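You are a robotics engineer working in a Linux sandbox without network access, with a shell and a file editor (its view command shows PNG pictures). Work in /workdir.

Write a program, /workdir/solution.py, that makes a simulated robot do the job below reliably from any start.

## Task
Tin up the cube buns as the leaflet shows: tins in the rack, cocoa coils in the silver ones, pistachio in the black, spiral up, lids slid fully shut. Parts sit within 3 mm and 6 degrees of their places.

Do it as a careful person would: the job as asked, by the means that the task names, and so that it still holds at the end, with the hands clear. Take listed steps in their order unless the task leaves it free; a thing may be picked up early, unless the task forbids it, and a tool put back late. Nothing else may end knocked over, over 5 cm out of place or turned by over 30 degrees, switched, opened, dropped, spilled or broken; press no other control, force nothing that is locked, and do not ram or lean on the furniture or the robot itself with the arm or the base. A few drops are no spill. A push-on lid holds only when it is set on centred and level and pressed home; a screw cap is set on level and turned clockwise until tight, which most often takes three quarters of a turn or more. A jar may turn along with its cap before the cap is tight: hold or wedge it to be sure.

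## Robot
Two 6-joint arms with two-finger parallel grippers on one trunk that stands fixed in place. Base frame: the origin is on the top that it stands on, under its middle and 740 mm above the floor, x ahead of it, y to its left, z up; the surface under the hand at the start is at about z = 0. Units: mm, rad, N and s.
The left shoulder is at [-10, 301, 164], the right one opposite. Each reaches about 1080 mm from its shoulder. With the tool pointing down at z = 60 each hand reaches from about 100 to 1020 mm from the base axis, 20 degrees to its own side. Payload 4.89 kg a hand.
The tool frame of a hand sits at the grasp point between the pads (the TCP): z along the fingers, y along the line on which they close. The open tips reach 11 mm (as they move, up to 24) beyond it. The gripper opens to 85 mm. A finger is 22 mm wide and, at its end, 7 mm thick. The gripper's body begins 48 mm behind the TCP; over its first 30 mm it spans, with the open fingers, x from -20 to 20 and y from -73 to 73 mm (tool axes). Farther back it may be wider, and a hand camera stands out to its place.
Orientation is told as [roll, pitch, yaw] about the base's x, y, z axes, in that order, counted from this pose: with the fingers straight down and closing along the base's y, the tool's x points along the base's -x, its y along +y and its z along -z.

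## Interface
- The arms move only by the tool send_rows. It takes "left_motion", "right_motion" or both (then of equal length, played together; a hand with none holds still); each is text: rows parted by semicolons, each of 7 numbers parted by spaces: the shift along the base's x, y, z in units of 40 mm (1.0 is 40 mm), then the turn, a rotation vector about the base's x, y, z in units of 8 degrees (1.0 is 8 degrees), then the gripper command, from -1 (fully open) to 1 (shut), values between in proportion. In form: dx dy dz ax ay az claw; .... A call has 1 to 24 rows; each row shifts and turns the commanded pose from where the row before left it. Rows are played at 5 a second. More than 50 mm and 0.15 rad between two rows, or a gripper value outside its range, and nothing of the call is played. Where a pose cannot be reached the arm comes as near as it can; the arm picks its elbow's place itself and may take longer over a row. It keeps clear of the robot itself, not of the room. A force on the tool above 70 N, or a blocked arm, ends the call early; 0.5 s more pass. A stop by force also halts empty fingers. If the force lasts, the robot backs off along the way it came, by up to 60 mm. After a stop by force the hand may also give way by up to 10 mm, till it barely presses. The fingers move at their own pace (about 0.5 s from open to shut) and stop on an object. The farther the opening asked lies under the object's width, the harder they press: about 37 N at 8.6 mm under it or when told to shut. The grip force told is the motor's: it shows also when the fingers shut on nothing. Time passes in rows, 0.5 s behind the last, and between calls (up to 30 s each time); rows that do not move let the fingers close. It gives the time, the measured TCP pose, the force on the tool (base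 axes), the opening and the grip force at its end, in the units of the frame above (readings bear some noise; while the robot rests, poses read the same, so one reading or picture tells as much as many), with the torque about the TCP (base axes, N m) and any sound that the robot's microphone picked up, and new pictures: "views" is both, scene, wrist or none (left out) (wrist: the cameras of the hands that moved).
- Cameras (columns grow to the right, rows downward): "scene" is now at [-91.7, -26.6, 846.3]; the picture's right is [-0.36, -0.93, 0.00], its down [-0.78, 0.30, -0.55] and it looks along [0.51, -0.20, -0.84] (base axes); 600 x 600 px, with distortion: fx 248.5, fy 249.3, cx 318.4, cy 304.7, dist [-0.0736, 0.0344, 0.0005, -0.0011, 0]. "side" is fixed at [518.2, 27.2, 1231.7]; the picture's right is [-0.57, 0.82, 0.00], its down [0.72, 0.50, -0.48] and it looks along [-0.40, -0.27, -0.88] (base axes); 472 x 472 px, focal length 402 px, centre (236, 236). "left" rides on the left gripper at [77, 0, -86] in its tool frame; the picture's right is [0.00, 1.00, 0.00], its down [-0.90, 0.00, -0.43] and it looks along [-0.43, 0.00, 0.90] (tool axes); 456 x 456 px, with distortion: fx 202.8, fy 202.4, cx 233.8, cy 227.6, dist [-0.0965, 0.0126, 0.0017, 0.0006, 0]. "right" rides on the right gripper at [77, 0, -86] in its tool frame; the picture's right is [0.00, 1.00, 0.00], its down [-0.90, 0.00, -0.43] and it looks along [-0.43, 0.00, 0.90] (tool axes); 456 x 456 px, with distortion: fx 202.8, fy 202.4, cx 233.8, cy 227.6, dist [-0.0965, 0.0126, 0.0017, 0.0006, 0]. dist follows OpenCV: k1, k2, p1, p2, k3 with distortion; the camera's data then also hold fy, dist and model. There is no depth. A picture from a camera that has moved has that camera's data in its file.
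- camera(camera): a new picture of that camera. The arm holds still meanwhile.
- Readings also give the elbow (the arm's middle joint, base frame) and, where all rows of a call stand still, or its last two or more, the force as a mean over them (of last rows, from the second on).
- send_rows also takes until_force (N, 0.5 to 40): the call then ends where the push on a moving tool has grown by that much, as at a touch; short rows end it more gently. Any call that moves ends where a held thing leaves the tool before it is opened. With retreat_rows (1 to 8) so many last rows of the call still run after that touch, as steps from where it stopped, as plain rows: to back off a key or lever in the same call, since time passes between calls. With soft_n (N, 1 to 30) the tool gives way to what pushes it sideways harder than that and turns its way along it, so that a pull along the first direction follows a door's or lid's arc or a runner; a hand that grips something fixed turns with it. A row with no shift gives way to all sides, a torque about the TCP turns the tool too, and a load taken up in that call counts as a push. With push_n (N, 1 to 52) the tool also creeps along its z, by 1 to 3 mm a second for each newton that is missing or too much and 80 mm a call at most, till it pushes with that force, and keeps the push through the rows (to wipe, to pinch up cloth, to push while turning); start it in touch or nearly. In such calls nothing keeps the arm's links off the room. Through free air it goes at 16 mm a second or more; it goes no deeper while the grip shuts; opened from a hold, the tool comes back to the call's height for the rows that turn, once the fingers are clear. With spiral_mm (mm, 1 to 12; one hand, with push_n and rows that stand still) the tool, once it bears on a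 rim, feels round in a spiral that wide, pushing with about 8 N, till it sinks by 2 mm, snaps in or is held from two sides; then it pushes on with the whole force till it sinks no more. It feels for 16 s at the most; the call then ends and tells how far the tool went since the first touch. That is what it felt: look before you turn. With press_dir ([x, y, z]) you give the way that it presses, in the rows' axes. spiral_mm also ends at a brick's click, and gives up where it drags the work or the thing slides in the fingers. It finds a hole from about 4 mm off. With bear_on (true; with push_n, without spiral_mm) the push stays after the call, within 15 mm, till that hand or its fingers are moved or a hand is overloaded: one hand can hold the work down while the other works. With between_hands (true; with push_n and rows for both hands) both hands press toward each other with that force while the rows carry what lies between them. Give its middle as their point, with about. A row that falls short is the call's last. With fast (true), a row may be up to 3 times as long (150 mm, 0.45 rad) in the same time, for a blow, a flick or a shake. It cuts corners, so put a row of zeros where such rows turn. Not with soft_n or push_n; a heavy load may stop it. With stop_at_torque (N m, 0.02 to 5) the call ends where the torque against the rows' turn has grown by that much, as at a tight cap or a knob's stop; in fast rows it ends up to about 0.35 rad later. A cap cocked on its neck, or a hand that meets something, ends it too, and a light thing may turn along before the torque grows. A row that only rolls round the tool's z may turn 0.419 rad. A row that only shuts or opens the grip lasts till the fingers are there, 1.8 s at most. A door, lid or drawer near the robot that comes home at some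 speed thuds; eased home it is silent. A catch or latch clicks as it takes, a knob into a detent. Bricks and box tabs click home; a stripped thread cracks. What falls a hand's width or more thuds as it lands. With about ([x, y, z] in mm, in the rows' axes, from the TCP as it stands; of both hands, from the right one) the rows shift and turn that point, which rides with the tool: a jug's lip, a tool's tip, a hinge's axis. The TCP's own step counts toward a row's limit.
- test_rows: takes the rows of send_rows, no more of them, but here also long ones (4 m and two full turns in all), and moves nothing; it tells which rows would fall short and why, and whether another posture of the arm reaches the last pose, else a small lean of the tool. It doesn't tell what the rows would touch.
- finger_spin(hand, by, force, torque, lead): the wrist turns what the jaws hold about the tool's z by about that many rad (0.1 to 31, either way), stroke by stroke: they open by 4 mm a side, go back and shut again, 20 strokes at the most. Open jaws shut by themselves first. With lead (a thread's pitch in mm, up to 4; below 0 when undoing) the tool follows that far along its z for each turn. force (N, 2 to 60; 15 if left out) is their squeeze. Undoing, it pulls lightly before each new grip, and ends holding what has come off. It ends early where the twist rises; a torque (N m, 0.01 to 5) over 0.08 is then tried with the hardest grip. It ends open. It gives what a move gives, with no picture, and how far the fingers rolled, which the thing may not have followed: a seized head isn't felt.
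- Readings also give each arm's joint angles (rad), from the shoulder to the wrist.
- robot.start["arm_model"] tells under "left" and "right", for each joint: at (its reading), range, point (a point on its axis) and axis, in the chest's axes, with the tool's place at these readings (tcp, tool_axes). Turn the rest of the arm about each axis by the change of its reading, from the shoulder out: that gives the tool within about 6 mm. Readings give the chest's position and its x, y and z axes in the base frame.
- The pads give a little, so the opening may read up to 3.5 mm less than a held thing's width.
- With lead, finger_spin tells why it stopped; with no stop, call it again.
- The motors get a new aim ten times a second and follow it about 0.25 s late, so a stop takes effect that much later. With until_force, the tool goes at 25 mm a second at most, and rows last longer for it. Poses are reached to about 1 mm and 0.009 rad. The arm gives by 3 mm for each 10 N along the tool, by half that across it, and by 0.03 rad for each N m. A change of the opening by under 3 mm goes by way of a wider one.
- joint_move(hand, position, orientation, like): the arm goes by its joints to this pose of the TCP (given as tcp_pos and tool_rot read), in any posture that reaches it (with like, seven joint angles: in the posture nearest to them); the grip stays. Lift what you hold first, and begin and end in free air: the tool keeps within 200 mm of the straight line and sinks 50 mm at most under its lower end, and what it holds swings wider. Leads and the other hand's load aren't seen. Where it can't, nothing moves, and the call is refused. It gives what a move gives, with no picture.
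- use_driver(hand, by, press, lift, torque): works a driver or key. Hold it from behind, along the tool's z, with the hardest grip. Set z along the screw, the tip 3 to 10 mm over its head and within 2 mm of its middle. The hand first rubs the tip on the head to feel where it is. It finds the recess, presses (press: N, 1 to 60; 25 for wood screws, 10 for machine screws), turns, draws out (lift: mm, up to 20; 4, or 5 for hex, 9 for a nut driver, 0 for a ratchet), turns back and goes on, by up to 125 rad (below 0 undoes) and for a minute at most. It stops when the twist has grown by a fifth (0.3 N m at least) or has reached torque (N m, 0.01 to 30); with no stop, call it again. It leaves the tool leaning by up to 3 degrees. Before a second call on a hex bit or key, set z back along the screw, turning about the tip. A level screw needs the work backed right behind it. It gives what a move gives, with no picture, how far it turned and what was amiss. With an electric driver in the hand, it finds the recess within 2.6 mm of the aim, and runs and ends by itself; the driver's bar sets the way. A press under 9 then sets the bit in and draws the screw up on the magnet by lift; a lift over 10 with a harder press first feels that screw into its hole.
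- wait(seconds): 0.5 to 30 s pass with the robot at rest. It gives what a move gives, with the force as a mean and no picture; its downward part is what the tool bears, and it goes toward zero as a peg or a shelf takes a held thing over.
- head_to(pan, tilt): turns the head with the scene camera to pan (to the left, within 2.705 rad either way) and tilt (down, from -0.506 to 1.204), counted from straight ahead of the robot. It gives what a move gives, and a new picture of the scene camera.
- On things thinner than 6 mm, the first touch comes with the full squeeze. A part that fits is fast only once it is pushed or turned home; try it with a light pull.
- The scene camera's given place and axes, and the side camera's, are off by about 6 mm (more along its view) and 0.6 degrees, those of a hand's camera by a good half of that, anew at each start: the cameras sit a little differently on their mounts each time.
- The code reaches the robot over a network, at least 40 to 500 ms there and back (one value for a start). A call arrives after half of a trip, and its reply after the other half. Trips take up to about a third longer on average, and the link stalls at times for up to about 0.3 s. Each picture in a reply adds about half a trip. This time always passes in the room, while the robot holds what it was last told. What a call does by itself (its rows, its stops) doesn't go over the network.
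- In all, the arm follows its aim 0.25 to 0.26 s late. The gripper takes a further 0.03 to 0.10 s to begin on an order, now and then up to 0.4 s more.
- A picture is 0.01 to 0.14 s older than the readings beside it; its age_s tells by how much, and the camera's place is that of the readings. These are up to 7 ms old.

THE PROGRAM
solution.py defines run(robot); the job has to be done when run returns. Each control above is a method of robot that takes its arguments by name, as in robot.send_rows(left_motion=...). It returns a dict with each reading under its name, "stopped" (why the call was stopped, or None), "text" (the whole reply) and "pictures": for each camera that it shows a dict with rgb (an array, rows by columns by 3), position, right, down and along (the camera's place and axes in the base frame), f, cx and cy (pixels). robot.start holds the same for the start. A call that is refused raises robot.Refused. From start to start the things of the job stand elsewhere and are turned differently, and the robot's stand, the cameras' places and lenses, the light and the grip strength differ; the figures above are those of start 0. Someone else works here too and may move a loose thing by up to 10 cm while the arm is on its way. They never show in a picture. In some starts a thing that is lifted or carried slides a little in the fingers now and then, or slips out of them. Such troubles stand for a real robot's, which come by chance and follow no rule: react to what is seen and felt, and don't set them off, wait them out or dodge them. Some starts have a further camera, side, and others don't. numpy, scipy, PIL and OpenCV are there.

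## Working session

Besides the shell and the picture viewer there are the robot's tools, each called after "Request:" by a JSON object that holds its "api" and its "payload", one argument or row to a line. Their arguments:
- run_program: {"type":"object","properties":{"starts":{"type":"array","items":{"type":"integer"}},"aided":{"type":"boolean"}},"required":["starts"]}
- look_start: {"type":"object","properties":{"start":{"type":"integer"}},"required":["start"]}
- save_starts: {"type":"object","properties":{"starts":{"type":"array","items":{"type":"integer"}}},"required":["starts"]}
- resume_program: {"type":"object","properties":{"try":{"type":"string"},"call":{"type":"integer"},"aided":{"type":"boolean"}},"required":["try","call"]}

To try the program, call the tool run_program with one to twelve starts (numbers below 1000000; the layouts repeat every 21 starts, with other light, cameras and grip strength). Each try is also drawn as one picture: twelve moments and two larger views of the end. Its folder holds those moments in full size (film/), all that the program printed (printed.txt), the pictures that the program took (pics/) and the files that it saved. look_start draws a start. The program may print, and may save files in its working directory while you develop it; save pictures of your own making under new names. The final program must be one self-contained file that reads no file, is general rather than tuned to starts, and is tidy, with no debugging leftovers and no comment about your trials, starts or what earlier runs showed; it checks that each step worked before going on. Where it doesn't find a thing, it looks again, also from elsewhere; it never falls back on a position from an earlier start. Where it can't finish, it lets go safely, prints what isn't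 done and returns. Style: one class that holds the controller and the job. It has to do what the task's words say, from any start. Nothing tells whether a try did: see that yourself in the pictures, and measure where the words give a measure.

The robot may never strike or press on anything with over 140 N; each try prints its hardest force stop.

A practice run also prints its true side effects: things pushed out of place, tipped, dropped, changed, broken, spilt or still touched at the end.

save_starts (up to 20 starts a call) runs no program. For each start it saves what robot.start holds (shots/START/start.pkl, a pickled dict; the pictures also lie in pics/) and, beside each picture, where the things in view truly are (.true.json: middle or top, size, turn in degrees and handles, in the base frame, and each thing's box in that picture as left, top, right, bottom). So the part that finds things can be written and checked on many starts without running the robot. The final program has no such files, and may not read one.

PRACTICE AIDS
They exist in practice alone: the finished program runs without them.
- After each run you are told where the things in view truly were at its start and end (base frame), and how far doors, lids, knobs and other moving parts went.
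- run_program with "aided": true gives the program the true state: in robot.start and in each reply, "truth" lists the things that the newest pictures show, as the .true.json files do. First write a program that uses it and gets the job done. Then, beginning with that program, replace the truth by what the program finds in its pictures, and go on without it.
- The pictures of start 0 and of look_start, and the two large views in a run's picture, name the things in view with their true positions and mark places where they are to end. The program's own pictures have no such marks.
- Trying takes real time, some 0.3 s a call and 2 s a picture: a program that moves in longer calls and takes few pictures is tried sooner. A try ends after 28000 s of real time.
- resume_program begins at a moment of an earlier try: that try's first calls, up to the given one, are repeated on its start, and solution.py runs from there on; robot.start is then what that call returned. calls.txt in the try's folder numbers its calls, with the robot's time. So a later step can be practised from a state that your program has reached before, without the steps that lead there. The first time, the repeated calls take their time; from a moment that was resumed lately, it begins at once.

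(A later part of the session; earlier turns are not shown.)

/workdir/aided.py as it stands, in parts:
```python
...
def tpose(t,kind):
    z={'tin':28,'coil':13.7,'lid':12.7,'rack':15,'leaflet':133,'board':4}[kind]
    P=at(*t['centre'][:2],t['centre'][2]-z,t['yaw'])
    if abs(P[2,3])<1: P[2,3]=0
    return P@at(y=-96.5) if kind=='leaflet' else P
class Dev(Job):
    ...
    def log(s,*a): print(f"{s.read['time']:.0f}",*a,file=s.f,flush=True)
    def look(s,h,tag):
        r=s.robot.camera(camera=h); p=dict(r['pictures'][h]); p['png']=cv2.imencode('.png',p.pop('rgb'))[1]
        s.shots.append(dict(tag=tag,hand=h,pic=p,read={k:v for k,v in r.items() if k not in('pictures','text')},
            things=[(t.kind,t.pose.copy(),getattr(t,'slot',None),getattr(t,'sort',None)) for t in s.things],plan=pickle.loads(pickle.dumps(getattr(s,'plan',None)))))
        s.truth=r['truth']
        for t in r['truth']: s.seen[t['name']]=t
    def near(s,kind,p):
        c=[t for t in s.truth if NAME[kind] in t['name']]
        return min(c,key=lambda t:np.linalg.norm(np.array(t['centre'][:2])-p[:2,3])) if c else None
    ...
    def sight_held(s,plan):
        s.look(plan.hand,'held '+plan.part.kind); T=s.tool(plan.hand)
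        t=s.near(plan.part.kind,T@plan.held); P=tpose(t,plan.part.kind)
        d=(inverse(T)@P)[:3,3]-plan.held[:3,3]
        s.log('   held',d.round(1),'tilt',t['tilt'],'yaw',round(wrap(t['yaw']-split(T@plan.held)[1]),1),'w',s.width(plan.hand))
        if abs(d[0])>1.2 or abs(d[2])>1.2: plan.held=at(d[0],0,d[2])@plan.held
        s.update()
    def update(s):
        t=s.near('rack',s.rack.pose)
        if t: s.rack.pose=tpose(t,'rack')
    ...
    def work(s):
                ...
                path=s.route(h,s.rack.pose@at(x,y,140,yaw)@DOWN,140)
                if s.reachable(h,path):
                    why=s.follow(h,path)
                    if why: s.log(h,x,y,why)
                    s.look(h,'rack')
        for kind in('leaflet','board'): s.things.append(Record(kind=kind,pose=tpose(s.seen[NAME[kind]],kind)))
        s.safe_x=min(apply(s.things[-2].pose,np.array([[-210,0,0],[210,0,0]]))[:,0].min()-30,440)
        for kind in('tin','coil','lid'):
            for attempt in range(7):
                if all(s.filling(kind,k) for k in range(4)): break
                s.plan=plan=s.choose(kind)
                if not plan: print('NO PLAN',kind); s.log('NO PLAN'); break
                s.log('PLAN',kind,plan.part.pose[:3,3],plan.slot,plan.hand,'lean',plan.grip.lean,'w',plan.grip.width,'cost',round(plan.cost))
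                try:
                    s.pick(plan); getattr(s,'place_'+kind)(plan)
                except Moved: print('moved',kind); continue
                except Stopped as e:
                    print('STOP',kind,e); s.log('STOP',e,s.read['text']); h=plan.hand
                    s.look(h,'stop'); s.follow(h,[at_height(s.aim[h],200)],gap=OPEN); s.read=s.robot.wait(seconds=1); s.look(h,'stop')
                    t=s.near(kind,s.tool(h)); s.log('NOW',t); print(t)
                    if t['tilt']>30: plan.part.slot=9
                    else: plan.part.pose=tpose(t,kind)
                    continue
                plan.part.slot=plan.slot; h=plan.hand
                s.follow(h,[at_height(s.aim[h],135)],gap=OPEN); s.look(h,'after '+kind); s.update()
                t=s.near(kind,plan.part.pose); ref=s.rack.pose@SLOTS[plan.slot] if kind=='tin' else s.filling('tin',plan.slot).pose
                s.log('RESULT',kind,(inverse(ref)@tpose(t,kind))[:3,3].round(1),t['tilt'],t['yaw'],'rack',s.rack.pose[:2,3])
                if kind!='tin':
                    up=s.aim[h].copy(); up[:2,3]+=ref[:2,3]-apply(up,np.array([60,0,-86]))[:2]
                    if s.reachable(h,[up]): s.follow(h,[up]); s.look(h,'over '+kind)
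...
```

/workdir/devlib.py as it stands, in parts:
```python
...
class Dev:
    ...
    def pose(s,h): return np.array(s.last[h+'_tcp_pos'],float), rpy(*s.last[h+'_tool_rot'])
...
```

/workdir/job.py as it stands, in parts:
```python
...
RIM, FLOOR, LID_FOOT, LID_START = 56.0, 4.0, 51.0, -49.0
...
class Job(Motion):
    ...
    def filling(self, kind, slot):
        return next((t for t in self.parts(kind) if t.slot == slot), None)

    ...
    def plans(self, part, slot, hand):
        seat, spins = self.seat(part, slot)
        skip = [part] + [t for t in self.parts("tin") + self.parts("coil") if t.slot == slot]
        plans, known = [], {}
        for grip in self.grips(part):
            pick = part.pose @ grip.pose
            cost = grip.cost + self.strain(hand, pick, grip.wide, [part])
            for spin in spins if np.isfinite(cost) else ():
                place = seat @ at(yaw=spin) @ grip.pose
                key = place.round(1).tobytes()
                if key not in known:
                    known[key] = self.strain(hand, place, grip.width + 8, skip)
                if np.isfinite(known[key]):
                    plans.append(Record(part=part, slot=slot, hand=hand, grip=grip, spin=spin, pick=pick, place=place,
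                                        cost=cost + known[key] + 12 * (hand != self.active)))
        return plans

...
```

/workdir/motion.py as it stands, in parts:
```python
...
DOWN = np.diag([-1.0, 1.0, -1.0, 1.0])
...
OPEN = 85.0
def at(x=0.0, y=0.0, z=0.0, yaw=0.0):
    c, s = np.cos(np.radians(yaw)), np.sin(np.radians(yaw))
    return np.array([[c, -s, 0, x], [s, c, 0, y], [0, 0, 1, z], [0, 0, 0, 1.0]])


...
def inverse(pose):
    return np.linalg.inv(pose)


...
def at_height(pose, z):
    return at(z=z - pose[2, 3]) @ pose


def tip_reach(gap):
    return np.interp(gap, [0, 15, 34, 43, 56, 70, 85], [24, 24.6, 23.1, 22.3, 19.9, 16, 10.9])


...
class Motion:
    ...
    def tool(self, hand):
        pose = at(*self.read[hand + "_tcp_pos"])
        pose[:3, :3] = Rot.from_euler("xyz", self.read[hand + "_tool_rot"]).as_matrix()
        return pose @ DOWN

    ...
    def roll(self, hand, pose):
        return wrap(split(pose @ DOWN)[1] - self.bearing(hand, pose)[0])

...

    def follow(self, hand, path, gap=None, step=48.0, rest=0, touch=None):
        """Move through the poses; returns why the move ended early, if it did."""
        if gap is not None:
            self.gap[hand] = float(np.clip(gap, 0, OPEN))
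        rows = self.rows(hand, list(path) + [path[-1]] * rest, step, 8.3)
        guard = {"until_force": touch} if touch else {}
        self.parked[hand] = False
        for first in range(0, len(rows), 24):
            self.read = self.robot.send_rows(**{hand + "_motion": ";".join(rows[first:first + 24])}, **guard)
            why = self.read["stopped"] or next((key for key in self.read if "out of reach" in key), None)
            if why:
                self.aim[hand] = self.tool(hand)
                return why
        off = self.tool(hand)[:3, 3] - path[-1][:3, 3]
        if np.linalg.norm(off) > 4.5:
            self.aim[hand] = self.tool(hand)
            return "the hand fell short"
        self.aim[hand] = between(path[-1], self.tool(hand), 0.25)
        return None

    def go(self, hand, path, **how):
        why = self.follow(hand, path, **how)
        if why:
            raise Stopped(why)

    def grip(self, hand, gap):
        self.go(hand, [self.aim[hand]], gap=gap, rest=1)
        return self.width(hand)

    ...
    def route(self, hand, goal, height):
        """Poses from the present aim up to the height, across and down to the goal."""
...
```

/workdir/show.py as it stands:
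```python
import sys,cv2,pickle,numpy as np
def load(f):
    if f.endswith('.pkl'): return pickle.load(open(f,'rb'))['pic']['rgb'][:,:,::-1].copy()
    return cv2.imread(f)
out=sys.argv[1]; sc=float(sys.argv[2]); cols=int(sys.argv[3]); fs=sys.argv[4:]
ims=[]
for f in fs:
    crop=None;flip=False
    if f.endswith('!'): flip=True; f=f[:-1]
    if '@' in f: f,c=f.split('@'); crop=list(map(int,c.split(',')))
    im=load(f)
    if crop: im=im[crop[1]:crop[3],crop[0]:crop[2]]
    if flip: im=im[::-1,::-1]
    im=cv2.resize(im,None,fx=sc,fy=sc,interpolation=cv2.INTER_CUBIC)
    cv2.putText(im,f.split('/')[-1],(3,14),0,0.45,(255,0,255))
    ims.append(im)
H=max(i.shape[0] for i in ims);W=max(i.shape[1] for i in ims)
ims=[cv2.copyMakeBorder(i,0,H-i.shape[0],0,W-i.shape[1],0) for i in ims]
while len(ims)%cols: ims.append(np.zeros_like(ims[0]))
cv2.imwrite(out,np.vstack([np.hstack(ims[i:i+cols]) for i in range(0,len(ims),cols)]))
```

```bash
cd /workdir; cat runs/013_start2/plans.txt; python show.py v.png 2 1 $(ls runs/012_start3/pics/*left.png | tail -1)@60,60,400,360
```

```text
0 r0:27 r1:15 r2:15 r3:17 | r0:1 r1:1 r3:11 r2:12 | r0:5 l3:24 l2:36/-30 r1:34 |
1 r0:14 r2:20 r1:23 r3:29 | r1:1 r3:6 r0:6 r2:7 | r0:2 r3:12 l2:13 l1:12 |
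2 l2:15 l3:16 l0:16 r1:28 | r0:6 r1:9 l3:13 l2:43 | l0:29/-15 r1:15 r2:79/15w70 r3:110/45w70 |
3 r1:14 r0:14 l2:27 l3:35/15 | l2:1 l3:6 l1:7 l0:9 | l3:1 l2:2 l1:10 r0:42/15 |
4 r1:15 r0:15 r2:16 r3:74w2 | r0:0 r1:6 r2:6 r3:38/-15 | r0:1 r1:3 r2:9 l3:80w70 |
5 l3:14 l2:18 r1:27 r0:75w2 | r0:1 r1:6 r3:9 l2:12 | l3:1 l2:1 l1:33/-30 r0:27 |
6 r0:14 r2:16 r1:16 r3:34 | r0:7 r1:6 l3:12 r2:78/30 | r0:3 r1:8 r2:17/15 [NO lid [ 223. -621.] 3] |
7 r1:15 r3:31 r0:32/-15 r2:74w2 | r1:1 r0:1 r2:7 r3:8 | r0:2 r1:2 r2:13 l3:15 |
none 8 board
8 l1:15 l0:16 l2:21 r3:85/45 | l0:12 l2:6 l1:39/-15 r3:41 | r0:29/15 r3:94/30w70 r2:103/30w70 r1:109/45w70 |
9 r1:14 r0:16 r3:16 l2:26 | l2:6 l0:7 l3:10 l1:43/15 | l3:1 l2:2 l1:6 l0:8 |
10 l0:16 r3:26 r1:36/15 l2:51/15 | l3:0 l1:2 l0:6 l2:9 | l0:5 r3:14 r1:44/30 [NO lid [ 174. -332.] 2] |
11 r0:16 r1:16 r2:45/-30 r3:103/-15w2 | r0:0 r1:2 r3:6 r2:42/15 | r0:8 r3:12 l2:15 l1:24/15 |
12 l3:14 l2:15 l1:15 r0:27 | r1:1 r0:6 r2:7 l3:28 | l3:17/15 l2:18 l0:67w70 r1:26 |
13 r1:14 r3:15 r0:21 l2:27 | l3:0 l2:0 l0:7 l1:9 | l3:2 l2:2 l1:2 l0:15 |
14 l2:15 l3:25 r1:27 r0:50/15 | r0:0 r2:7 r1:7 l3:12 | l3:10 l0:13 l2:32/-30 l1:71w70 |
15 l2:15 l3:17 r1:30 r0:75w2 | r1:0 r0:6 r2:8 r3:9 | r0:2 r3:12 l2:14 l1:12 |
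16 l3:15 l1:16 r0:28 r2:27 | r0:0 r1:0 r3:1 r2:11 | r0:2 r1:6 l3:17 l2:6 |
17 l3:15 l1:29 r0:28 r2:74w2 | r0:1 r2:6 r1:6 r3:9 | r0:8 r1:3 l3:14 l2:65w70 |
18 l2:15 l3:24 l1:29 r0:109/-15w2 | r1:0 r3:1 r2:7 r0:8 | r3:13 l2:14 l1:9 r0:29 |
19 r0:14 r1:14 r2:15 r3:31/15 | r1:0 r0:2 r3:9 r2:42 | r0:2 r2:11 l3:15 l1:40/30 |
20 l2:15 l3:15 l0:15 l1:26 | l2:1 l3:6 l0:6 l1:15 | l3:3 r1:26 r0:14 r2:17/15 |
```

View /workdir/v.png

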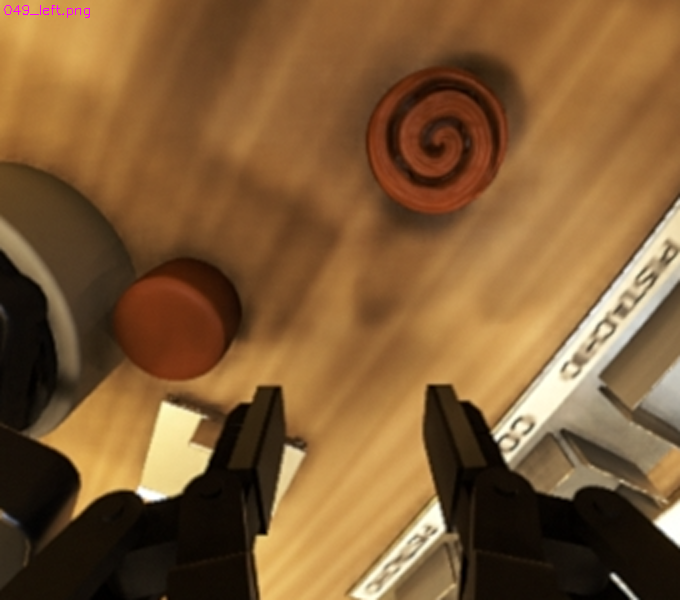

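```bash
cd /workdir; python - <<'E'
s=open('motion.py').read()
s=s.replace("rest=0, touch=None):","rest=0, touch=None, push=None):")
s=s.replace('''guard = {"until_force": touch} if touch else {}''','''guard = {"until_force": touch} if touch else {"push_n": push} if push else {}''')
s=s.replace('''        if np.linalg.norm(off) > 4.5:
            self.aim[hand] = self.tool(hand)
            return "the hand fell short"''','''        if push or np.linalg.norm(off) > 4.5:
            self.aim[hand] = self.tool(hand)
            return None if push else "the hand fell short"''')
open('motion.py','w').write(s)
s=open('job.py').read()
s=s.replace("12 * (hand != self.active)","25 * (hand != self.active)")
s+='''
    def nudge(self, hand, coil, tin):
        """Drag a coil to the middle of its tin with the shut fingertips on its top."""
        off = coil.pose[:2, 3] - tin.pose[:2, 3]
        spin = min(range(0, 360, 90), key=lambda a: abs(self.roll(hand, tin.pose @ at(yaw=a) @ DOWN) - self.roll(hand, self.aim[hand])))
        top = at(*off / 2) @ tin.pose @ at(z=FLOOR + 27.5 + tip_reach(0), yaw=spin) @ DOWN
        self.go(hand, self.route(hand, at(z=40) @ top, 100), gap=0, rest=2)
        why = self.follow(hand, [at(z=6) @ top, at(z=-5) @ top], step=10, touch=3)
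        self.log("   ntouch", why and why[:20], self.tool(hand)[2, 3] - top[2, 3])
        self.follow(hand, [self.aim[hand]], push=4, rest=3)
        before = self.tool(hand)
        why = self.follow(hand, [at(*-off) @ self.aim[hand]], step=0.7, push=4, rest=1)
        self.log("   drag", why, (-off).round(1), (self.tool(hand) - before)[:3, 3].round(1), self.read[hand + "_contact_force"])
        self.go(hand, [at(z=70) @ self.aim[hand]])
'''
open('job.py','w').write(s)
s=open('aided.py').read()
s=s.replace('''                if kind!='tin':
''','''                if kind=='coil' and plan.grip.lean==0:
                    for rep in range(3):
                        plan.part.pose=tpose(s.near(kind,plan.part.pose),kind); tin=s.filling('tin',plan.slot)
                        if np.linalg.norm(plan.part.pose[:2,3]-tin.pose[:2,3])<1.9: break
                        try: s.nudge(h,plan.part,tin)
                        except Stopped as e: s.log('STOP nudge',e)
                        s.follow(h,[at_height(s.aim[h],135)],gap=OPEN); s.look(h,'nudged coil'); s.update()
                        s.log('NUDGED',(inverse(tin.pose)@tpose(s.near(kind,plan.part.pose),kind))[:3,3].round(1))
                if kind!='tin':
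''')
s=s.replace('''        s.update()
    def update''','''        s.update()
        if plan.part.kind=='coil' and plan.slot==0: plan.held=at(x=3)@plan.held
    def update''')
s=s.replace("print('STOP',kind,e); s.log('STOP',e,s.read['text'])","print('STOP',kind,str(e)[:60]); s.log('STOP',e,s.read.get(plan.hand+'_tcp_pos'),[v for k,v in s.read.items() if 'out of reach' in k])")
s=s.replace("s.log('NOW',t); print(t)","s.log('NOW',t)")
s=s.replace('''                    if t['tilt']>30: plan.part.slot=9''','''                    if t['tilt']>30:
                        plan.part.slot=9; plan.part.pose=tpose(t,kind)
                        for dx,dy in((0,0),(70,80),(70,-80),(-30,0)):
                            s.follow(h,s.route(h,at(t['centre'][0]+dx,t['centre'][1]+dy,170)@DOWN,170)); s.look(h,'tumbled')''')
s=s.replace("if not plan: print('NO PLAN',kind); s.log('NO PLAN'); break","if not plan:\n                    print('NO PLAN',kind); s.log('NO PLAN')\n                    if kind=='tin': return\n                    break")
s=s.replace("range(7)","range(9)")
open('aided.py','w').write(s)
E
cp aided.py solution.py
```

```text
(no output)
```

Request:
{"api": "run_program", "payload": {
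  "starts": [23,24,25,26,28,30,31,33,35,36,38,39],
  "aided": true
}}

```text
start 23: the program ran to its end; ended at 510 s after 426 calls; force stops 0; side effects: none; picture: runs/014_start23/film.png
truly, at the start (base frame, mm): tin rack middle [254.0, -161.0, 15.0], turned -91.0 degrees; cube tin middle [267.0, 114.0, 28.0], turned -98.0 degrees; cocoa dough coil middle [90.0, -52.0, 14.0], turned 50.0 degrees; sliding lid middle [87.0, -286.0, 13.0], turned 118.0 degrees; cube tin middle [133.0, 235.0, 28.0], turned 120.0 degrees; pistachio dough coil middle [442.0, -123.0, 19.0], turned -54.0 degrees; sliding lid middle [270.0, -556.0, 13.0], turned -84.0 degrees; cube tin middle [502.0, 159.0, 28.0], turned -161.0 degrees; cocoa dough coil middle [414.0, -32.0, 22.0], turned 46.0 degrees; sliding lid middle [383.0, -497.0, 13.0], turned -147.0 degrees; cube tin middle [383.0, 71.0, 28.0], turned -138.0 degrees; pistachio dough coil middle [50.0, 109.0, 14.0], turned 126.0 degrees; sliding lid middle [185.0, -435.0, 13.0], turned -112.0 degrees; leaflet middle [599.0, -174.0, 133.0], turned -95.0 degrees; pastry board middle [393.0, -146.0, 4.0], turned -84.0 degrees
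truly, at the end (base frame, mm): tin rack middle [255.0, -161.0, 15.0], turned -91.0 degrees; cube tin middle [264.0, -206.0, 31.0], turned -91.0 degrees; cocoa dough coil middle [91.0, -50.0, 21.0], turned 123.0 degrees; sliding lid middle [265.0, -206.0, 67.0], turned -91.0 degrees; cube tin middle [261.0, -293.0, 31.0], turned -91.0 degrees; pistachio dough coil middle [476.0, 20.0, 21.0], turned -82.0 degrees; sliding lid middle [266.0, -117.0, 67.0], turned -91.0 degrees; cube tin middle [267.0, -30.0, 31.0], turned -91.0 degrees; cocoa dough coil middle [265.0, -31.0, 21.0], turned 66.0 degrees; sliding lid middle [268.0, -30.0, 67.0], turned -91.0 degrees; cube tin middle [265.0, -117.0, 31.0], turned -91.0 degrees; sliding lid middle [185.0, -435.0, 13.0], turned -112.0 degrees; pastry board middle [393.0, -146.0, 4.0], turned -84.0 degrees
STOP coil stopped in row 3 (right hand): the held thing left the tool;
moved coil
moved coil
STOP coil stopped in row 3 (right hand): the held thing left the tool;
NO PLAN coil
STOP lid left hand out of reach, approached as far as the arm can
STOP lid left hand out of reach, approached as far as the arm can
STOP lid left hand out of reach, approached as far as the arm can
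STOP lid left hand out of reach, approached as far as the arm can
STOP lid left hand out of reach, approached as far as the arm can
STOP lid left hand out of reach, approached as far as the arm can

start 24: the program crashed; ended at 231 s after 187 calls; force stops 0; side effects: none; picture: runs/014_start24/film.png
truly, at the start (base frame, mm): tin rack middle [259.0, 67.0, 15.0], turned -89.0 degrees; cube tin middle [115.0, 266.0, 28.0], turned 53.0 degrees; cocoa dough coil middle [131.0, 45.0, 14.0], turned -117.0 degrees; sliding lid middle [109.0, -49.0, 13.0], turned -175.0 degrees; cube tin middle [292.0, 438.0, 28.0], turned -46.0 degrees; pistachio dough coil middle [411.0, 158.0, 22.0], turned -156.0 degrees; sliding lid middle [198.0, -209.0, 13.0], turned -4.0 degrees; cube tin middle [466.0, 373.0, 28.0], turned -35.0 degrees; cocoa dough coil middle [116.0, 124.0, 14.0], turned -158.0 degrees; sliding lid middle [479.0, -260.0, 13.0], turned -77.0 degrees; cube tin middle [349.0, 320.0, 28.0], turned -121.0 degrees; pistachio dough coil middle [398.0, 35.0, 22.0], turned -173.0 degrees; sliding lid middle [340.0, -222.0, 13.0], turned 80.0 degrees; leaflet middle [585.0, 54.0, 133.0], turned -80.0 degrees; pastry board middle [376.0, 50.0, 4.0], turned -90.0 degrees
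truly, at the end (base frame, mm): tin rack middle [259.0, 67.0, 15.0], turned -89.0 degrees; cube tin middle [266.0, 199.0, 31.0], turned 91.0 degrees; cocoa dough coil middle [131.0, 45.0, 14.0], turned -117.0 degrees; sliding lid middle [109.0, -49.0, 13.0], turned -175.0 degrees; cube tin middle [292.0, 438.0, 28.0], turned -46.0 degrees; pistachio dough coil middle [411.0, 158.0, 22.0], turned -156.0 degrees; sliding lid middle [198.0, -209.0, 13.0], turned -4.0 degrees; cube tin middle [466.0, 373.0, 28.0], turned -35.0 degrees; cocoa dough coil middle [116.0, 124.0, 14.0], turned -158.0 degrees; sliding lid middle [479.0, -260.0, 13.0], turned -77.0 degrees; cube tin middle [268.0, 112.0, 31.0], turned -89.0 degrees; pistachio dough coil middle [398.0, 35.0, 22.0], turned -173.0 degrees; sliding lid middle [340.0, -222.0, 13.0], turned 80.0 degrees; pastry board middle [376.0, 50.0, 4.0], turned -90.0 degrees; leaflet middle [585.0, 54.0, 133.0], turned -80.0 degrees; docker handle middle [264.0, 576.0, 12.0], turned -87.0 degrees
moved tin
moved tin
moved tin
moved tin
moved tin
STOP tin stopped in row 3 (right hand): the held thing left the tool;
Traceback (most recent call last):
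  File "solution.py", line 110, in run
    try: d.work()
         ~~~~~~^^
  File "solution.py", line 74, in work
    s.plan=plan=s.choose(kind)
                ~~~~~~~~^^^^^^
  File "/workdir/job.py", line 112, in choose
    for hand in HANDS for plan in self.plans(part, slot, hand)]
                                  ~~~~~~~~~~^^^^^^^^^^^^^^^^^^
  File "/workdir/job.py", line 92, in plans
    seat, spins = self.seat(part, slot)
                  ~~~~~~~~~^^^^^^^^^^^^
  File "/workdir/job.py", line 88, in seat
    return tin.pose @ at(z=RIM - 15), range(0, 360, 30)
           ^^^^^^^^
AttributeError: 'NoneType' object has no attribute 'pose'

start 25: the program ran to its end; ended at 510 s after 411 calls; force stops 0; side effects: none; picture: runs/014_start25/film.png
truly, at the start (base frame, mm): tin rack middle [252.0, -50.0, 15.0], turned -90.0 degrees; cube tin middle [261.0, 196.0, 28.0], turned -82.0 degrees; cocoa dough coil middle [349.0, -166.0, 22.0], turned -68.0 degrees; sliding lid middle [70.0, -152.0, 13.0], turned 158.0 degrees; cube tin middle [170.0, 313.0, 28.0], turned -105.0 degrees; pistachio dough coil middle [426.0, 65.0, 22.0], turned -15.0 degrees; sliding lid middle [235.0, -362.0, 13.0], turned -45.0 degrees; cube tin middle [306.0, 324.0, 28.0], turned 3.0 degrees; cocoa dough coil middle [167.0, 222.0, 14.0], turned -76.0 degrees; sliding lid middle [386.0, -530.0, 13.0], turned 5.0 degrees; cube tin middle [427.0, 231.0, 28.0], turned -78.0 degrees; pistachio dough coil middle [116.0, -22.0, 14.0], turned -113.0 degrees; sliding lid middle [386.0, -270.0, 13.0], turned 161.0 degrees; leaflet middle [620.0, -140.0, 133.0], turned -89.0 degrees; pastry board middle [389.0, -37.0, 4.0], turned -94.0 degrees
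truly, at the end (base frame, mm): tin rack middle [252.0, -50.0, 15.0], turned -90.0 degrees; cube tin middle [262.0, -94.0, 31.0], turned -90.0 degrees; cocoa dough coil middle [262.0, 83.0, 21.0], turned -32.0 degrees; sliding lid middle [263.0, -6.0, 67.0], turned -90.0 degrees; cube tin middle [262.0, -181.0, 31.0], turned -90.0 degrees; sliding lid middle [263.0, -182.0, 67.0], turned -90.0 degrees; cube tin middle [262.0, 83.0, 31.0], turned 90.0 degrees; sliding lid middle [263.0, -95.0, 67.0], turned -90.0 degrees; cube tin middle [262.0, -6.0, 31.0], turned -90.0 degrees; pistachio dough coil middle [266.0, -185.0, 21.0], turned 21.0 degrees; sliding lid middle [263.0, 84.0, 67.0], turned -90.0 degrees; pastry board middle [389.0, -37.0, 4.0], turned -94.0 degrees; leaflet middle [620.0, -140.0, 133.0], turned -89.0 degrees

start 26: the program ran to its end; ended at 673 s after 487 calls; force stops 0; side effects: none; picture: runs/014_start26/film.png
truly, at the start (base frame, mm): tin rack middle [252.0, -50.0, 15.0], turned -90.0 degrees; cube tin middle [245.0, 206.0, 28.0], turned -75.0 degrees; cocoa dough coil middle [154.0, -88.0, 14.0], turned 162.0 degrees; sliding lid middle [256.0, -340.0, 13.0], turned -92.0 degrees; cube tin middle [242.0, 315.0, 28.0], turned -95.0 degrees; pistachio dough coil middle [428.0, -197.0, 19.0], turned 145.0 degrees; sliding lid middle [44.0, -284.0, 13.0], turned -158.0 degrees; cube tin middle [73.0, 268.0, 28.0], turned 20.0 degrees; cocoa dough coil middle [78.0, -165.0, 14.0], turned 41.0 degrees; sliding lid middle [423.0, -402.0, 13.0], turned -4.0 degrees; cube tin middle [347.0, 187.0, 28.0], turned 176.0 degrees; pistachio dough coil middle [395.0, 31.0, 22.0], turned -55.0 degrees; sliding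 lid middle [360.0, -302.0, 13.0], turned -71.0 degrees; pastry board middle [405.0, -39.0, 4.0], turned -84.0 degrees; leaflet middle [588.0, 56.0, 133.0], turned -87.0 degrees
truly, at the end (base frame, mm): tin rack middle [252.0, -50.0, 15.0], turned -90.0 degrees; cube tin middle [262.0, 83.0, 31.0], turned -90.0 degrees; sliding lid middle [263.0, -5.0, 67.0], turned -90.0 degrees; cube tin middle [262.0, -93.0, 31.0], turned -90.0 degrees; pistachio dough coil middle [262.0, 83.0, 21.0], turned -177.0 degrees; sliding lid middle [263.0, -182.0, 67.0], turned -90.0 degrees; cube tin middle [262.0, -181.0, 31.0], turned 90.0 degrees; cocoa dough coil middle [78.0, -165.0, 14.0], turned 41.0 degrees; sliding lid middle [263.0, -93.0, 67.0], turned -90.0 degrees; cube tin middle [262.0, -5.0, 31.0], turned -90.0 degrees; pistachio dough coil middle [262.0, -5.0, 21.0], turned -10.0 degrees; sliding lid middle [263.0, 84.0, 67.0], turned -90.0 degrees; pastry board middle [405.0, -38.0, 4.0], turned -84.0 degrees; leaflet middle [588.0, 56.0, 133.0], turned -87.0 degrees
moved tin
moved tin
moved tin
moved tin
moved coil
moved coil
moved coil
moved coil
moved coil
NO PLAN coil
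moved lid
moved lid
moved lid
moved lid
STOP lid stopped in row 1 (left hand): the held thing left the tool;

start 28: the program crashed; ended at 273 s after 193 calls; force stops 0; side effects: none; picture: runs/014_start28/film.png
truly, at the start (base frame, mm): tin rack middle [252.0, 50.0, 15.0], turned -90.0 degrees; cube tin middle [92.0, 287.0, 28.0], turned 50.0 degrees; cocoa dough coil middle [438.0, -148.0, 14.0], turned -147.0 degrees; sliding lid middle [129.0, -200.0, 13.0], turned 140.0 degrees; cube tin middle [361.0, 410.0, 28.0], turned -42.0 degrees; pistachio dough coil middle [444.0, 106.0, 14.0], turned -28.0 degrees; sliding lid middle [172.0, -335.0, 13.0], turned -160.0 degrees; cube tin middle [190.0, 396.0, 28.0], turned -30.0 degrees; cocoa dough coil middle [344.0, -51.0, 22.0], turned 37.0 degrees; sliding lid middle [468.0, -392.0, 13.0], turned -122.0 degrees; cube tin middle [448.0, 282.0, 28.0], turned 176.0 degrees; pistachio dough coil middle [143.0, -83.0, 14.0], turned -130.0 degrees; sliding lid middle [289.0, -232.0, 13.0], turned 131.0 degrees; leaflet middle [610.0, 63.0, 133.0], turned -86.0 degrees; pastry board middle [376.0, 50.0, 4.0], turned -90.0 degrees
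truly, at the end (base frame, mm): tin rack middle [252.0, 50.0, 15.0], turned -90.0 degrees; cube tin middle [92.0, 287.0, 28.0], turned 50.0 degrees; cocoa dough coil middle [438.0, -148.0, 14.0], turned -147.0 degrees; sliding lid middle [129.0, -200.0, 13.0], turned 140.0 degrees; cube tin middle [260.0, 95.0, 31.0], turned -90.0 degrees; pistachio dough coil middle [444.0, 106.0, 14.0], turned -28.0 degrees; sliding lid middle [172.0, -335.0, 13.0], turned -160.0 degrees; cube tin middle [190.0, 396.0, 28.0], turned -30.0 degrees; cocoa dough coil middle [344.0, -51.0, 22.0], turned 37.0 degrees; sliding lid middle [468.0, -392.0, 13.0], turned -122.0 degrees; cube tin middle [260.0, -82.0, 31.0], turned -90.0 degrees; pistachio dough coil middle [143.0, -83.0, 14.0], turned -130.0 degrees; sliding lid middle [289.0, -232.0, 13.0], turned 131.0 degrees; pastry board middle [376.0, 50.0, 4.0], turned -90.0 degrees; leaflet middle [610.0, 63.0, 133.0], turned -86.0 degrees
moved tin
moved tin
moved tin
STOP tin stopped in row 3 (right hand): the held thing left the tool;
moved tin
moved tin
Traceback (most recent call last):
  File "solution.py", line 110, in run
    try: d.work()
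         ~~~~~~^^
  File "solution.py", line 74, in work
    s.plan=plan=s.choose(kind)
                ~~~~~~~~^^^^^^
  File "/workdir/job.py", line 112, in choose
    for hand in HANDS for plan in self.plans(part, slot, hand)]
                                  ~~~~~~~~~~^^^^^^^^^^^^^^^^^^
  File "/workdir/job.py", line 92, in plans
    seat, spins = self.seat(part, slot)
                  ~~~~~~~~~^^^^^^^^^^^^
  File "/workdir/job.py", line 88, in seat
    return tin.pose @ at(z=RIM - 15), range(0, 360, 30)
           ^^^^^^^^
AttributeError: 'NoneType' object has no attribute 'pose'

start 30: the program crashed; ended at 65 s after 39 calls; force stops 0; side effects: none; picture: runs/014_start30/film.png
truly, at the start (base frame, mm): tin rack middle [270.0, 14.0, 15.0], turned -90.0 degrees; cube tin middle [251.0, 328.0, 28.0], turned -25.0 degrees; cocoa dough coil middle [392.0, 128.0, 22.0], turned 134.0 degrees; sliding lid middle [200.0, -249.0, 13.0], turned 176.0 degrees; cube tin middle [140.0, 238.0, 28.0], turned 173.0 degrees; pistachio dough coil middle [104.0, 71.0, 14.0], turned -20.0 degrees; sliding lid middle [246.0, -350.0, 13.0], turned -118.0 degrees; cube tin middle [357.0, 404.0, 28.0], turned 12.0 degrees; cocoa dough coil middle [534.0, 403.0, 14.0], turned -101.0 degrees; sliding lid middle [408.0, -340.0, 13.0], turned 143.0 degrees; cube tin middle [423.0, 306.0, 28.0], turned 66.0 degrees; pistachio dough coil middle [90.0, -35.0, 14.0], turned 42.0 degrees; sliding lid middle [414.0, -148.0, 13.0], turned -43.0 degrees; pastry board middle [396.0, 77.0, 4.0], turned -90.0 degrees; leaflet middle [608.0, 139.0, 133.0], turned -87.0 degrees; brownie pack middle [146.0, -685.0, 9.0], turned -4.0 degrees
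truly, at the end (base frame, mm): tin rack middle [270.0, 14.0, 15.0], turned -90.0 degrees; cube tin middle [251.0, 328.0, 28.0], turned -25.0 degrees; cocoa dough coil middle [392.0, 128.0, 22.0], turned 134.0 degrees; sliding lid middle [200.0, -249.0, 13.0], turned 176.0 degrees; cube tin middle [140.0, 238.0, 28.0], turned 173.0 degrees; pistachio dough coil middle [104.0, 71.0, 14.0], turned -20.0 degrees; sliding lid middle [246.0, -350.0, 13.0], turned -118.0 degrees; cube tin middle [357.0, 404.0, 28.0], turned 12.0 degrees; cocoa dough coil middle [534.0, 403.0, 14.0], turned -101.0 degrees; sliding lid middle [408.0, -340.0, 13.0], turned 143.0 degrees; cube tin middle [423.0, 306.0, 28.0], turned 66.0 degrees; pistachio dough coil middle [90.0, -35.0, 14.0], turned 42.0 degrees; sliding lid middle [414.0, -148.0, 13.0], turned -43.0 degrees
Traceback (most recent call last):
  File "solution.py", line 110, in run
    try: d.work()
         ~~~~~~^^
  File "solution.py", line 58, in work
    s.use(h); sd=SIDE[h]; s.active=h
    ~~~~~^^^
  File "/workdir/motion.py", line 208, in use
    self.park(HANDS[hand == "left"])
    ~~~~~~~~~^^^^^^^^^^^^^^^^^^^^^^^
  File "/workdir/motion.py", line 203, in park
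    self.go(hand, self.route(hand, arc[0], 110) + arc[1:], gap=OPEN)
    ~~~~~~~^^^^^^^^^^^^^^^^^^^^^^^^^^^^^^^^^^^^^^^^^^^^^^^^^^^^^^^^^
  File "/workdir/motion.py", line 145, in go
    raise Stopped(why)
motion.Stopped: the hand fell short

start 31: the program ran to its end; ended at 517 s after 402 calls; force stops 0; side effects: none; picture: runs/014_start31/film.png
truly, at the start (base frame, mm): tin rack middle [129.0, 8.0, 15.0], turned -88.0 degrees; cube tin middle [386.0, 369.0, 28.0], turned 93.0 degrees; cocoa dough coil middle [409.0, 183.0, 22.0], turned 142.0 degrees; sliding lid middle [263.0, -107.0, 13.0], turned 113.0 degrees; cube tin middle [217.0, 249.0, 28.0], turned 166.0 degrees; pistachio dough coil middle [415.0, -114.0, 14.0], turned 137.0 degrees; sliding lid middle [174.0, -332.0, 13.0], turned 109.0 degrees; cube tin middle [406.0, 468.0, 28.0], turned -164.0 degrees; cocoa dough coil middle [455.0, 84.0, 22.0], turned 129.0 degrees; sliding lid middle [317.0, -220.0, 13.0], turned 165.0 degrees; cube tin middle [216.0, 338.0, 28.0], turned -98.0 degrees; pistachio dough coil middle [237.0, 166.0, 14.0], turned -6.0 degrees; sliding lid middle [260.0, 53.0, 13.0], turned 37.0 degrees; leaflet middle [609.0, 62.0, 133.0], turned -90.0 degrees; pastry board middle [416.0, 151.0, 4.0], turned -84.0 degrees; brownie pack middle [146.0, -635.0, 9.0], turned -4.0 degrees
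truly, at the end (base frame, mm): tin rack middle [129.0, 8.0, 15.0], turned -88.0 degrees; cube tin middle [134.0, 140.0, 31.0], turned 92.0 degrees; cocoa dough coil middle [138.0, -34.0, 21.0], turned 87.0 degrees; sliding lid middle [138.0, 52.0, 67.0], turned -88.0 degrees; cube tin middle [137.0, 52.0, 31.0], turned 92.0 degrees; pistachio dough coil middle [145.0, -122.0, 21.0], turned 120.0 degrees; sliding lid middle [174.0, -332.0, 13.0], turned 109.0 degrees; cube tin middle [139.0, -35.0, 31.0], turned 92.0 degrees; cocoa dough coil middle [133.0, 140.0, 21.0], turned 88.0 degrees; sliding lid middle [145.0, -122.0, 67.0], turned -88.0 degrees; cube tin middle [144.0, -122.0, 31.0], turned -88.0 degrees; pistachio dough coil middle [138.0, 52.0, 21.0], turned -117.0 degrees; sliding lid middle [135.0, 140.0, 67.0], turned -88.0 degrees
moved tin
NO PLAN lid

start 33: the program ran to its end; ended at 608 s after 457 calls; force stops 0; side effects: none; picture: runs/014_start33/film.png
truly, at the start (base frame, mm): tin rack middle [248.0, -138.0, 15.0], turned -90.0 degrees; cube tin middle [242.0, 118.0, 28.0], turned 14.0 degrees; cocoa dough coil middle [375.0, -159.0, 22.0], turned 71.0 degrees; sliding lid middle [254.0, -554.0, 13.0], turned 12.0 degrees; cube tin middle [487.0, 122.0, 28.0], turned 8.0 degrees; pistachio dough coil middle [261.0, -446.0, 14.0], turned 79.0 degrees; sliding lid middle [33.0, -258.0, 13.0], turned 1.0 degrees; cube tin middle [181.0, 220.0, 28.0], turned -60.0 degrees; cocoa dough coil middle [392.0, -337.0, 22.0], turned -105.0 degrees; sliding lid middle [137.0, -257.0, 13.0], turned 8.0 degrees; cube tin middle [377.0, 122.0, 28.0], turned -84.0 degrees; pistachio dough coil middle [426.0, 25.0, 14.0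], turned -107.0 degrees; sliding lid middle [91.0, -154.0, 13.0], turned 127.0 degrees; leaflet middle [603.0, -182.0, 133.0], turned -82.0 degrees; pastry board middle [391.0, -231.0, 4.0], turned -83.0 degrees
truly, at the end (base frame, mm): tin rack middle [252.0, -138.0, 15.0], turned -89.0 degrees; cube tin middle [259.0, -5.0, 31.0], turned 91.0 degrees; cocoa dough coil middle [263.0, -180.0, 21.0], turned 120.0 degrees; sliding lid middle [260.0, -5.0, 67.0], turned -89.0 degrees; cube tin middle [261.0, -93.0, 31.0], turned 91.0 degrees; sliding lid middle [225.0, -182.0, 66.0], turned -91.0 degrees; cube tin middle [262.0, -181.0, 31.0], turned -89.0 degrees; cocoa dough coil middle [259.0, -5.0, 21.0], turned -30.0 degrees; sliding lid middle [265.0, -271.0, 67.0], turned -89.0 degrees; cube tin middle [264.0, -271.0, 31.0], turned -89.0 degrees; pistachio dough coil middle [261.0, -91.0, 21.0], turned -66.0 degrees; sliding lid middle [262.0, -94.0, 67.0], turned -89.0 degrees; pastry board middle [391.0, -231.0, 4.0], turned -83.0 degrees; leaflet middle [603.0, -182.0, 133.0], turned -82.0 degrees
STOP lid stopped in row 13 (left hand): the held thing left the tool;
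STOP lid stopped in row 1 (left hand): the held thing left the tool;

start 35: the program crashed; ended at 58 s after 40 calls; force stops 0; side effects: none; picture: runs/014_start35/film.png
truly, at the start (base frame, mm): tin rack middle [212.0, -91.0, 15.0], turned -90.0 degrees; cube tin middle [40.0, 99.0, 28.0], turned -160.0 degrees; cocoa dough coil middle [162.0, 199.0, 14.0], turned 150.0 degrees; sliding lid middle [334.0, -329.0, 13.0], turned 112.0 degrees; cube tin middle [66.0, 273.0, 28.0], turned -125.0 degrees; pistachio dough coil middle [-1.0, -245.0, 14.0], turned -125.0 degrees; sliding lid middle [216.0, -390.0, 13.0], turned -91.0 degrees; cube tin middle [369.0, 269.0, 28.0], turned -153.0 degrees; cocoa dough coil middle [306.0, 34.0, 22.0], turned -23.0 degrees; sliding lid middle [97.0, -189.0, 13.0], turned 154.0 degrees; cube tin middle [94.0, -75.0, 28.0], turned 85.0 degrees; pistachio dough coil middle [400.0, -94.0, 14.0], turned -16.0 degrees; sliding lid middle [325.0, -510.0, 13.0], turned -98.0 degrees; leaflet middle [542.0, -159.0, 133.0], turned -90.0 degrees; pastry board middle [326.0, -100.0, 4.0], turned -90.0 degrees
truly, at the end (base frame, mm): tin rack middle [212.0, -91.0, 15.0], turned -90.0 degrees; cube tin middle [40.0, 99.0, 28.0], turned -160.0 degrees; cocoa dough coil middle [162.0, 199.0, 14.0], turned 150.0 degrees; sliding lid middle [334.0, -329.0, 13.0], turned 112.0 degrees; cube tin middle [66.0, 273.0, 28.0], turned -125.0 degrees; pistachio dough coil middle [-1.0, -245.0, 14.0], turned -125.0 degrees; sliding lid middle [216.0, -390.0, 13.0], turned -91.0 degrees; cube tin middle [369.0, 269.0, 28.0], turned -153.0 degrees; cocoa dough coil middle [306.0, 34.0, 22.0], turned -23.0 degrees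; sliding lid middle [97.0, -189.0, 13.0], turned 154.0 degrees; cube tin middle [94.0, -75.0, 28.0], turned 85.0 degrees; pistachio dough coil middle [400.0, -94.0, 14.0], turned -16.0 degrees; sliding lid middle [325.0, -510.0, 13.0], turned -98.0 degrees
Traceback (most recent call last):
  File "solution.py", line 110, in run
    try: d.work()
         ~~~~~~^^
  File "solution.py", line 58, in work
    s.use(h); sd=SIDE[h]; s.active=h
    ~~~~~^^^
  File "/workdir/motion.py", line 208, in use
    self.park(HANDS[hand == "left"])
    ~~~~~~~~~^^^^^^^^^^^^^^^^^^^^^^^
  File "/workdir/motion.py", line 203, in park
    self.go(hand, self.route(hand, arc[0], 110) + arc[1:], gap=OPEN)
    ~~~~~~~^^^^^^^^^^^^^^^^^^^^^^^^^^^^^^^^^^^^^^^^^^^^^^^^^^^^^^^^^
  File "/workdir/motion.py", line 145, in go
    raise Stopped(why)
motion.Stopped: the hand fell short

start 36: the program ran to its end; ended at 631 s after 479 calls; force stops 0; side effects: none; picture: runs/014_start36/film.png
truly, at the start (base frame, mm): tin rack middle [252.0, 50.0, 15.0], turned -90.0 degrees; cube tin middle [60.0, 270.0, 28.0], turned 169.0 degrees; cocoa dough coil middle [349.0, -79.0, 22.0], turned -9.0 degrees; sliding lid middle [226.0, -195.0, 13.0], turned -12.0 degrees; cube tin middle [205.0, 361.0, 28.0], turned 50.0 degrees; pistachio dough coil middle [445.0, 0.0, 18.0], turned -152.0 degrees; sliding lid middle [224.0, -312.0, 13.0], turned 6.0 degrees; cube tin middle [358.0, 407.0, 28.0], turned -3.0 degrees; cocoa dough coil middle [414.0, 201.0, 19.0], turned 162.0 degrees; sliding lid middle [369.0, -293.0, 13.0], turned 116.0 degrees; cube tin middle [426.0, 294.0, 28.0], turned -37.0 degrees; pistachio dough coil middle [329.0, 279.0, 14.0], turned -146.0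 degrees; sliding lid middle [421.0, -170.0, 13.0], turned -24.0 degrees; leaflet middle [609.0, 40.0, 133.0], turned -95.0 degrees; pastry board middle [393.0, 43.0, 4.0], turned -97.0 degrees; brownie pack middle [146.0, -685.0, 9.0], turned -4.0 degrees
truly, at the end (base frame, mm): tin rack middle [252.0, 50.0, 15.0], turned -90.0 degrees; cube tin middle [260.0, 181.0, 31.0], turned 90.0 degrees; cocoa dough coil middle [263.0, 5.0, 28.0], turned 81.0 degrees; sliding lid middle [263.0, -83.0, 67.0], turned -90.0 degrees; cube tin middle [262.0, -83.0, 31.0], turned 90.0 degrees; pistachio dough coil middle [262.0, -83.0, 21.0], turned -139.0 degrees; sliding lid middle [263.0, 6.0, 67.0], turned -90.0 degrees; cube tin middle [261.0, 94.0, 31.0], turned 90.0 degrees; cocoa dough coil middle [260.0, 181.0, 21.0], turned -180.0 degrees; sliding lid middle [163.0, 183.0, 5.0], turned -91.0 degrees; cube tin middle [262.0, 6.0, 31.0], turned -90.0 degrees; pistachio dough coil middle [329.0, 279.0, 14.0], turned -146.0 degrees; sliding lid middle [421.0, -170.0, 13.0], turned -24.0 degrees; brownie pack middle [146.0, -685.0, 9.0], turned -4.0 degrees; pastry board middle [393.0, 43.0, 4.0], turned -97.0 degrees
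moved tin
moved tin
moved tin
moved tin
moved coil
moved coil
moved coil
moved coil
moved coil
NO PLAN coil
moved lid
STOP lid stopped in row 2 (right hand): the force on the tool changed
STOP lid the hand fell short
STOP lid the hand fell short
moved lid
moved lid
moved lid

start 38: the program ran to its end; ended at 700 s after 437 calls; force stops 0; side effects: none; picture: runs/014_start38/film.png
truly, at the start (base frame, mm): tin rack middle [268.0, 22.0, 15.0], turned -90.0 degrees; cube tin middle [121.0, 286.0, 28.0], turned -129.0 degrees; cocoa dough coil middle [138.0, 139.0, 14.0], turned 106.0 degrees; sliding lid middle [82.0, -281.0, 13.0], turned 170.0 degrees; cube tin middle [309.0, 431.0, 28.0], turned -91.0 degrees; pistachio dough coil middle [424.0, -92.0, 22.0], turned -80.0 degrees; sliding lid middle [498.0, -367.0, 13.0], turned -107.0 degrees; cube tin middle [264.0, 336.0, 28.0], turned -44.0 degrees; cocoa dough coil middle [455.0, 187.0, 22.0], turned -127.0 degrees; sliding lid middle [389.0, -340.0, 13.0], turned -66.0 degrees; cube tin middle [514.0, 295.0, 28.0], turned -153.0 degrees; pistachio dough coil middle [468.0, 102.0, 18.0], turned -50.0 degrees; sliding lid middle [239.0, -237.0, 13.0], turned -19.0 degrees; leaflet middle [616.0, -43.0, 133.0], turned -90.0 degrees; pastry board middle [406.0, 46.0, 4.0], turned -96.0 degrees; brownie pack middle [146.0, -685.0, 9.0], turned -4.0 degrees
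truly, at the end (base frame, mm): tin rack middle [268.0, 22.0, 15.0], turned -90.0 degrees; cube tin middle [277.0, -21.0, 31.0], turned -90.0 degrees; sliding lid middle [278.0, -22.0, 67.0], turned -90.0 degrees; cube tin middle [277.0, -109.0, 31.0], turned -90.0 degrees; sliding lid middle [279.0, 65.0, 67.0], turned -90.0 degrees; cube tin middle [278.0, 154.0, 31.0], turned -90.0 degrees; sliding lid middle [279.0, 154.0, 67.0], turned -90.0 degrees; cube tin middle [278.0, 66.0, 31.0], turned -90.0 degrees; sliding lid middle [278.0, -108.0, 67.0], turned -90.0 degrees; pastry board middle [406.0, 46.0, 4.0], turned -96.0 degrees; leaflet middle [616.0, -43.0, 133.0], turned -90.0 degrees

start 39: the program crashed; ended at 221 s after 243 calls; force stops 0; side effects: none; picture: runs/014_start39/film.png
truly, at the start (base frame, mm): tin rack middle [244.0, 130.0, 15.0], turned -91.0 degrees; cube tin middle [69.0, 115.0, 28.0], turned -96.0 degrees; cocoa dough coil middle [425.0, 225.0, 19.0], turned 152.0 degrees; sliding lid middle [185.0, -129.0, 13.0], turned 25.0 degrees; cube tin middle [309.0, 404.0, 28.0], turned 170.0 degrees; pistachio dough coil middle [444.0, -259.0, 14.0], turned 75.0 degrees; sliding lid middle [123.0, -258.0, 13.0], turned -110.0 degrees; cube tin middle [205.0, 452.0, 28.0], turned -51.0 degrees; cocoa dough coil middle [344.0, 156.0, 22.0], turned -18.0 degrees; sliding lid middle [238.0, -261.0, 13.0], turned -105.0 degrees; cube tin middle [501.0, 318.0, 28.0], turned 93.0 degrees; pistachio dough coil middle [420.0, 336.0, 14.0], turned 90.0 degrees; sliding lid middle [436.0, -92.0, 13.0], turned 23.0 degrees; leaflet middle [601.0, 55.0, 133.0], turned -89.0 degrees; pastry board middle [378.0, 119.0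, 4.0], turned -88.0 degrees
truly, at the end (base frame, mm): tin rack middle [244.0, 130.0, 15.0], turned -91.0 degrees; cube tin middle [256.0, 262.0, 31.0], turned -91.0 degrees; cocoa dough coil middle [425.0, 225.0, 19.0], turned 152.0 degrees; sliding lid middle [185.0, -129.0, 13.0], turned 25.0 degrees; cube tin middle [254.0, 174.0, 31.0], turned -91.0 degrees; pistachio dough coil middle [444.0, -259.0, 14.0], turned 75.0 degrees; sliding lid middle [123.0, -258.0, 13.0], turned -110.0 degrees; cube tin middle [205.0, 452.0, 28.0], turned -51.0 degrees; cocoa dough coil middle [344.0, 156.0, 22.0], turned -18.0 degrees; cube tin middle [250.0, -2.0, 31.0], turned 89.0 degrees; pistachio dough coil middle [420.0, 336.0, 14.0], turned 90.0 degrees; sliding lid middle [436.0, -92.0, 13.0], turned 23.0 degrees; docker handle middle [264.0, 626.0, 12.0], turned -87.0 degrees; drying board middle [406.0, 615.0, 10.0], turned -90.0 degrees; docker frame middle [406.0, 622.0, 24.0], turned 180.0 degrees; thumb nut middle [361.0, 745.0, 7.0], turned 90.0 degrees
STOP tin right hand out of reach, approached as far as the arm can
STOP tin right hand out of reach, approached as far as the arm can
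STOP tin right hand out of reach, approached as far as the arm can
STOP tin right hand out of reach, approached as far as the arm can
STOP tin right hand out of reach, approached as far as the arm can
STOP tin right hand out of reach, approached as far as the arm can
Traceback (most recent call last):
  File "solution.py", line 110, in run
    try: d.work()
         ~~~~~~^^
  File "solution.py", line 74, in work
    s.plan=plan=s.choose(kind)
                ~~~~~~~~^^^^^^
  File "/workdir/job.py", line 112, in choose
    for hand in HANDS for plan in self.plans(part, slot, hand)]
                                  ~~~~~~~~~~^^^^^^^^^^^^^^^^^^
  File "/workdir/job.py", line 92, in plans
    seat, spins = self.seat(part, slot)
                  ~~~~~~~~~^^^^^^^^^^^^
  File "/workdir/job.py", line 88, in seat
    return tin.pose @ at(z=RIM - 15), range(0, 360, 30)
           ^^^^^^^^
AttributeError: 'NoneType' object has no attribute 'pose'
```

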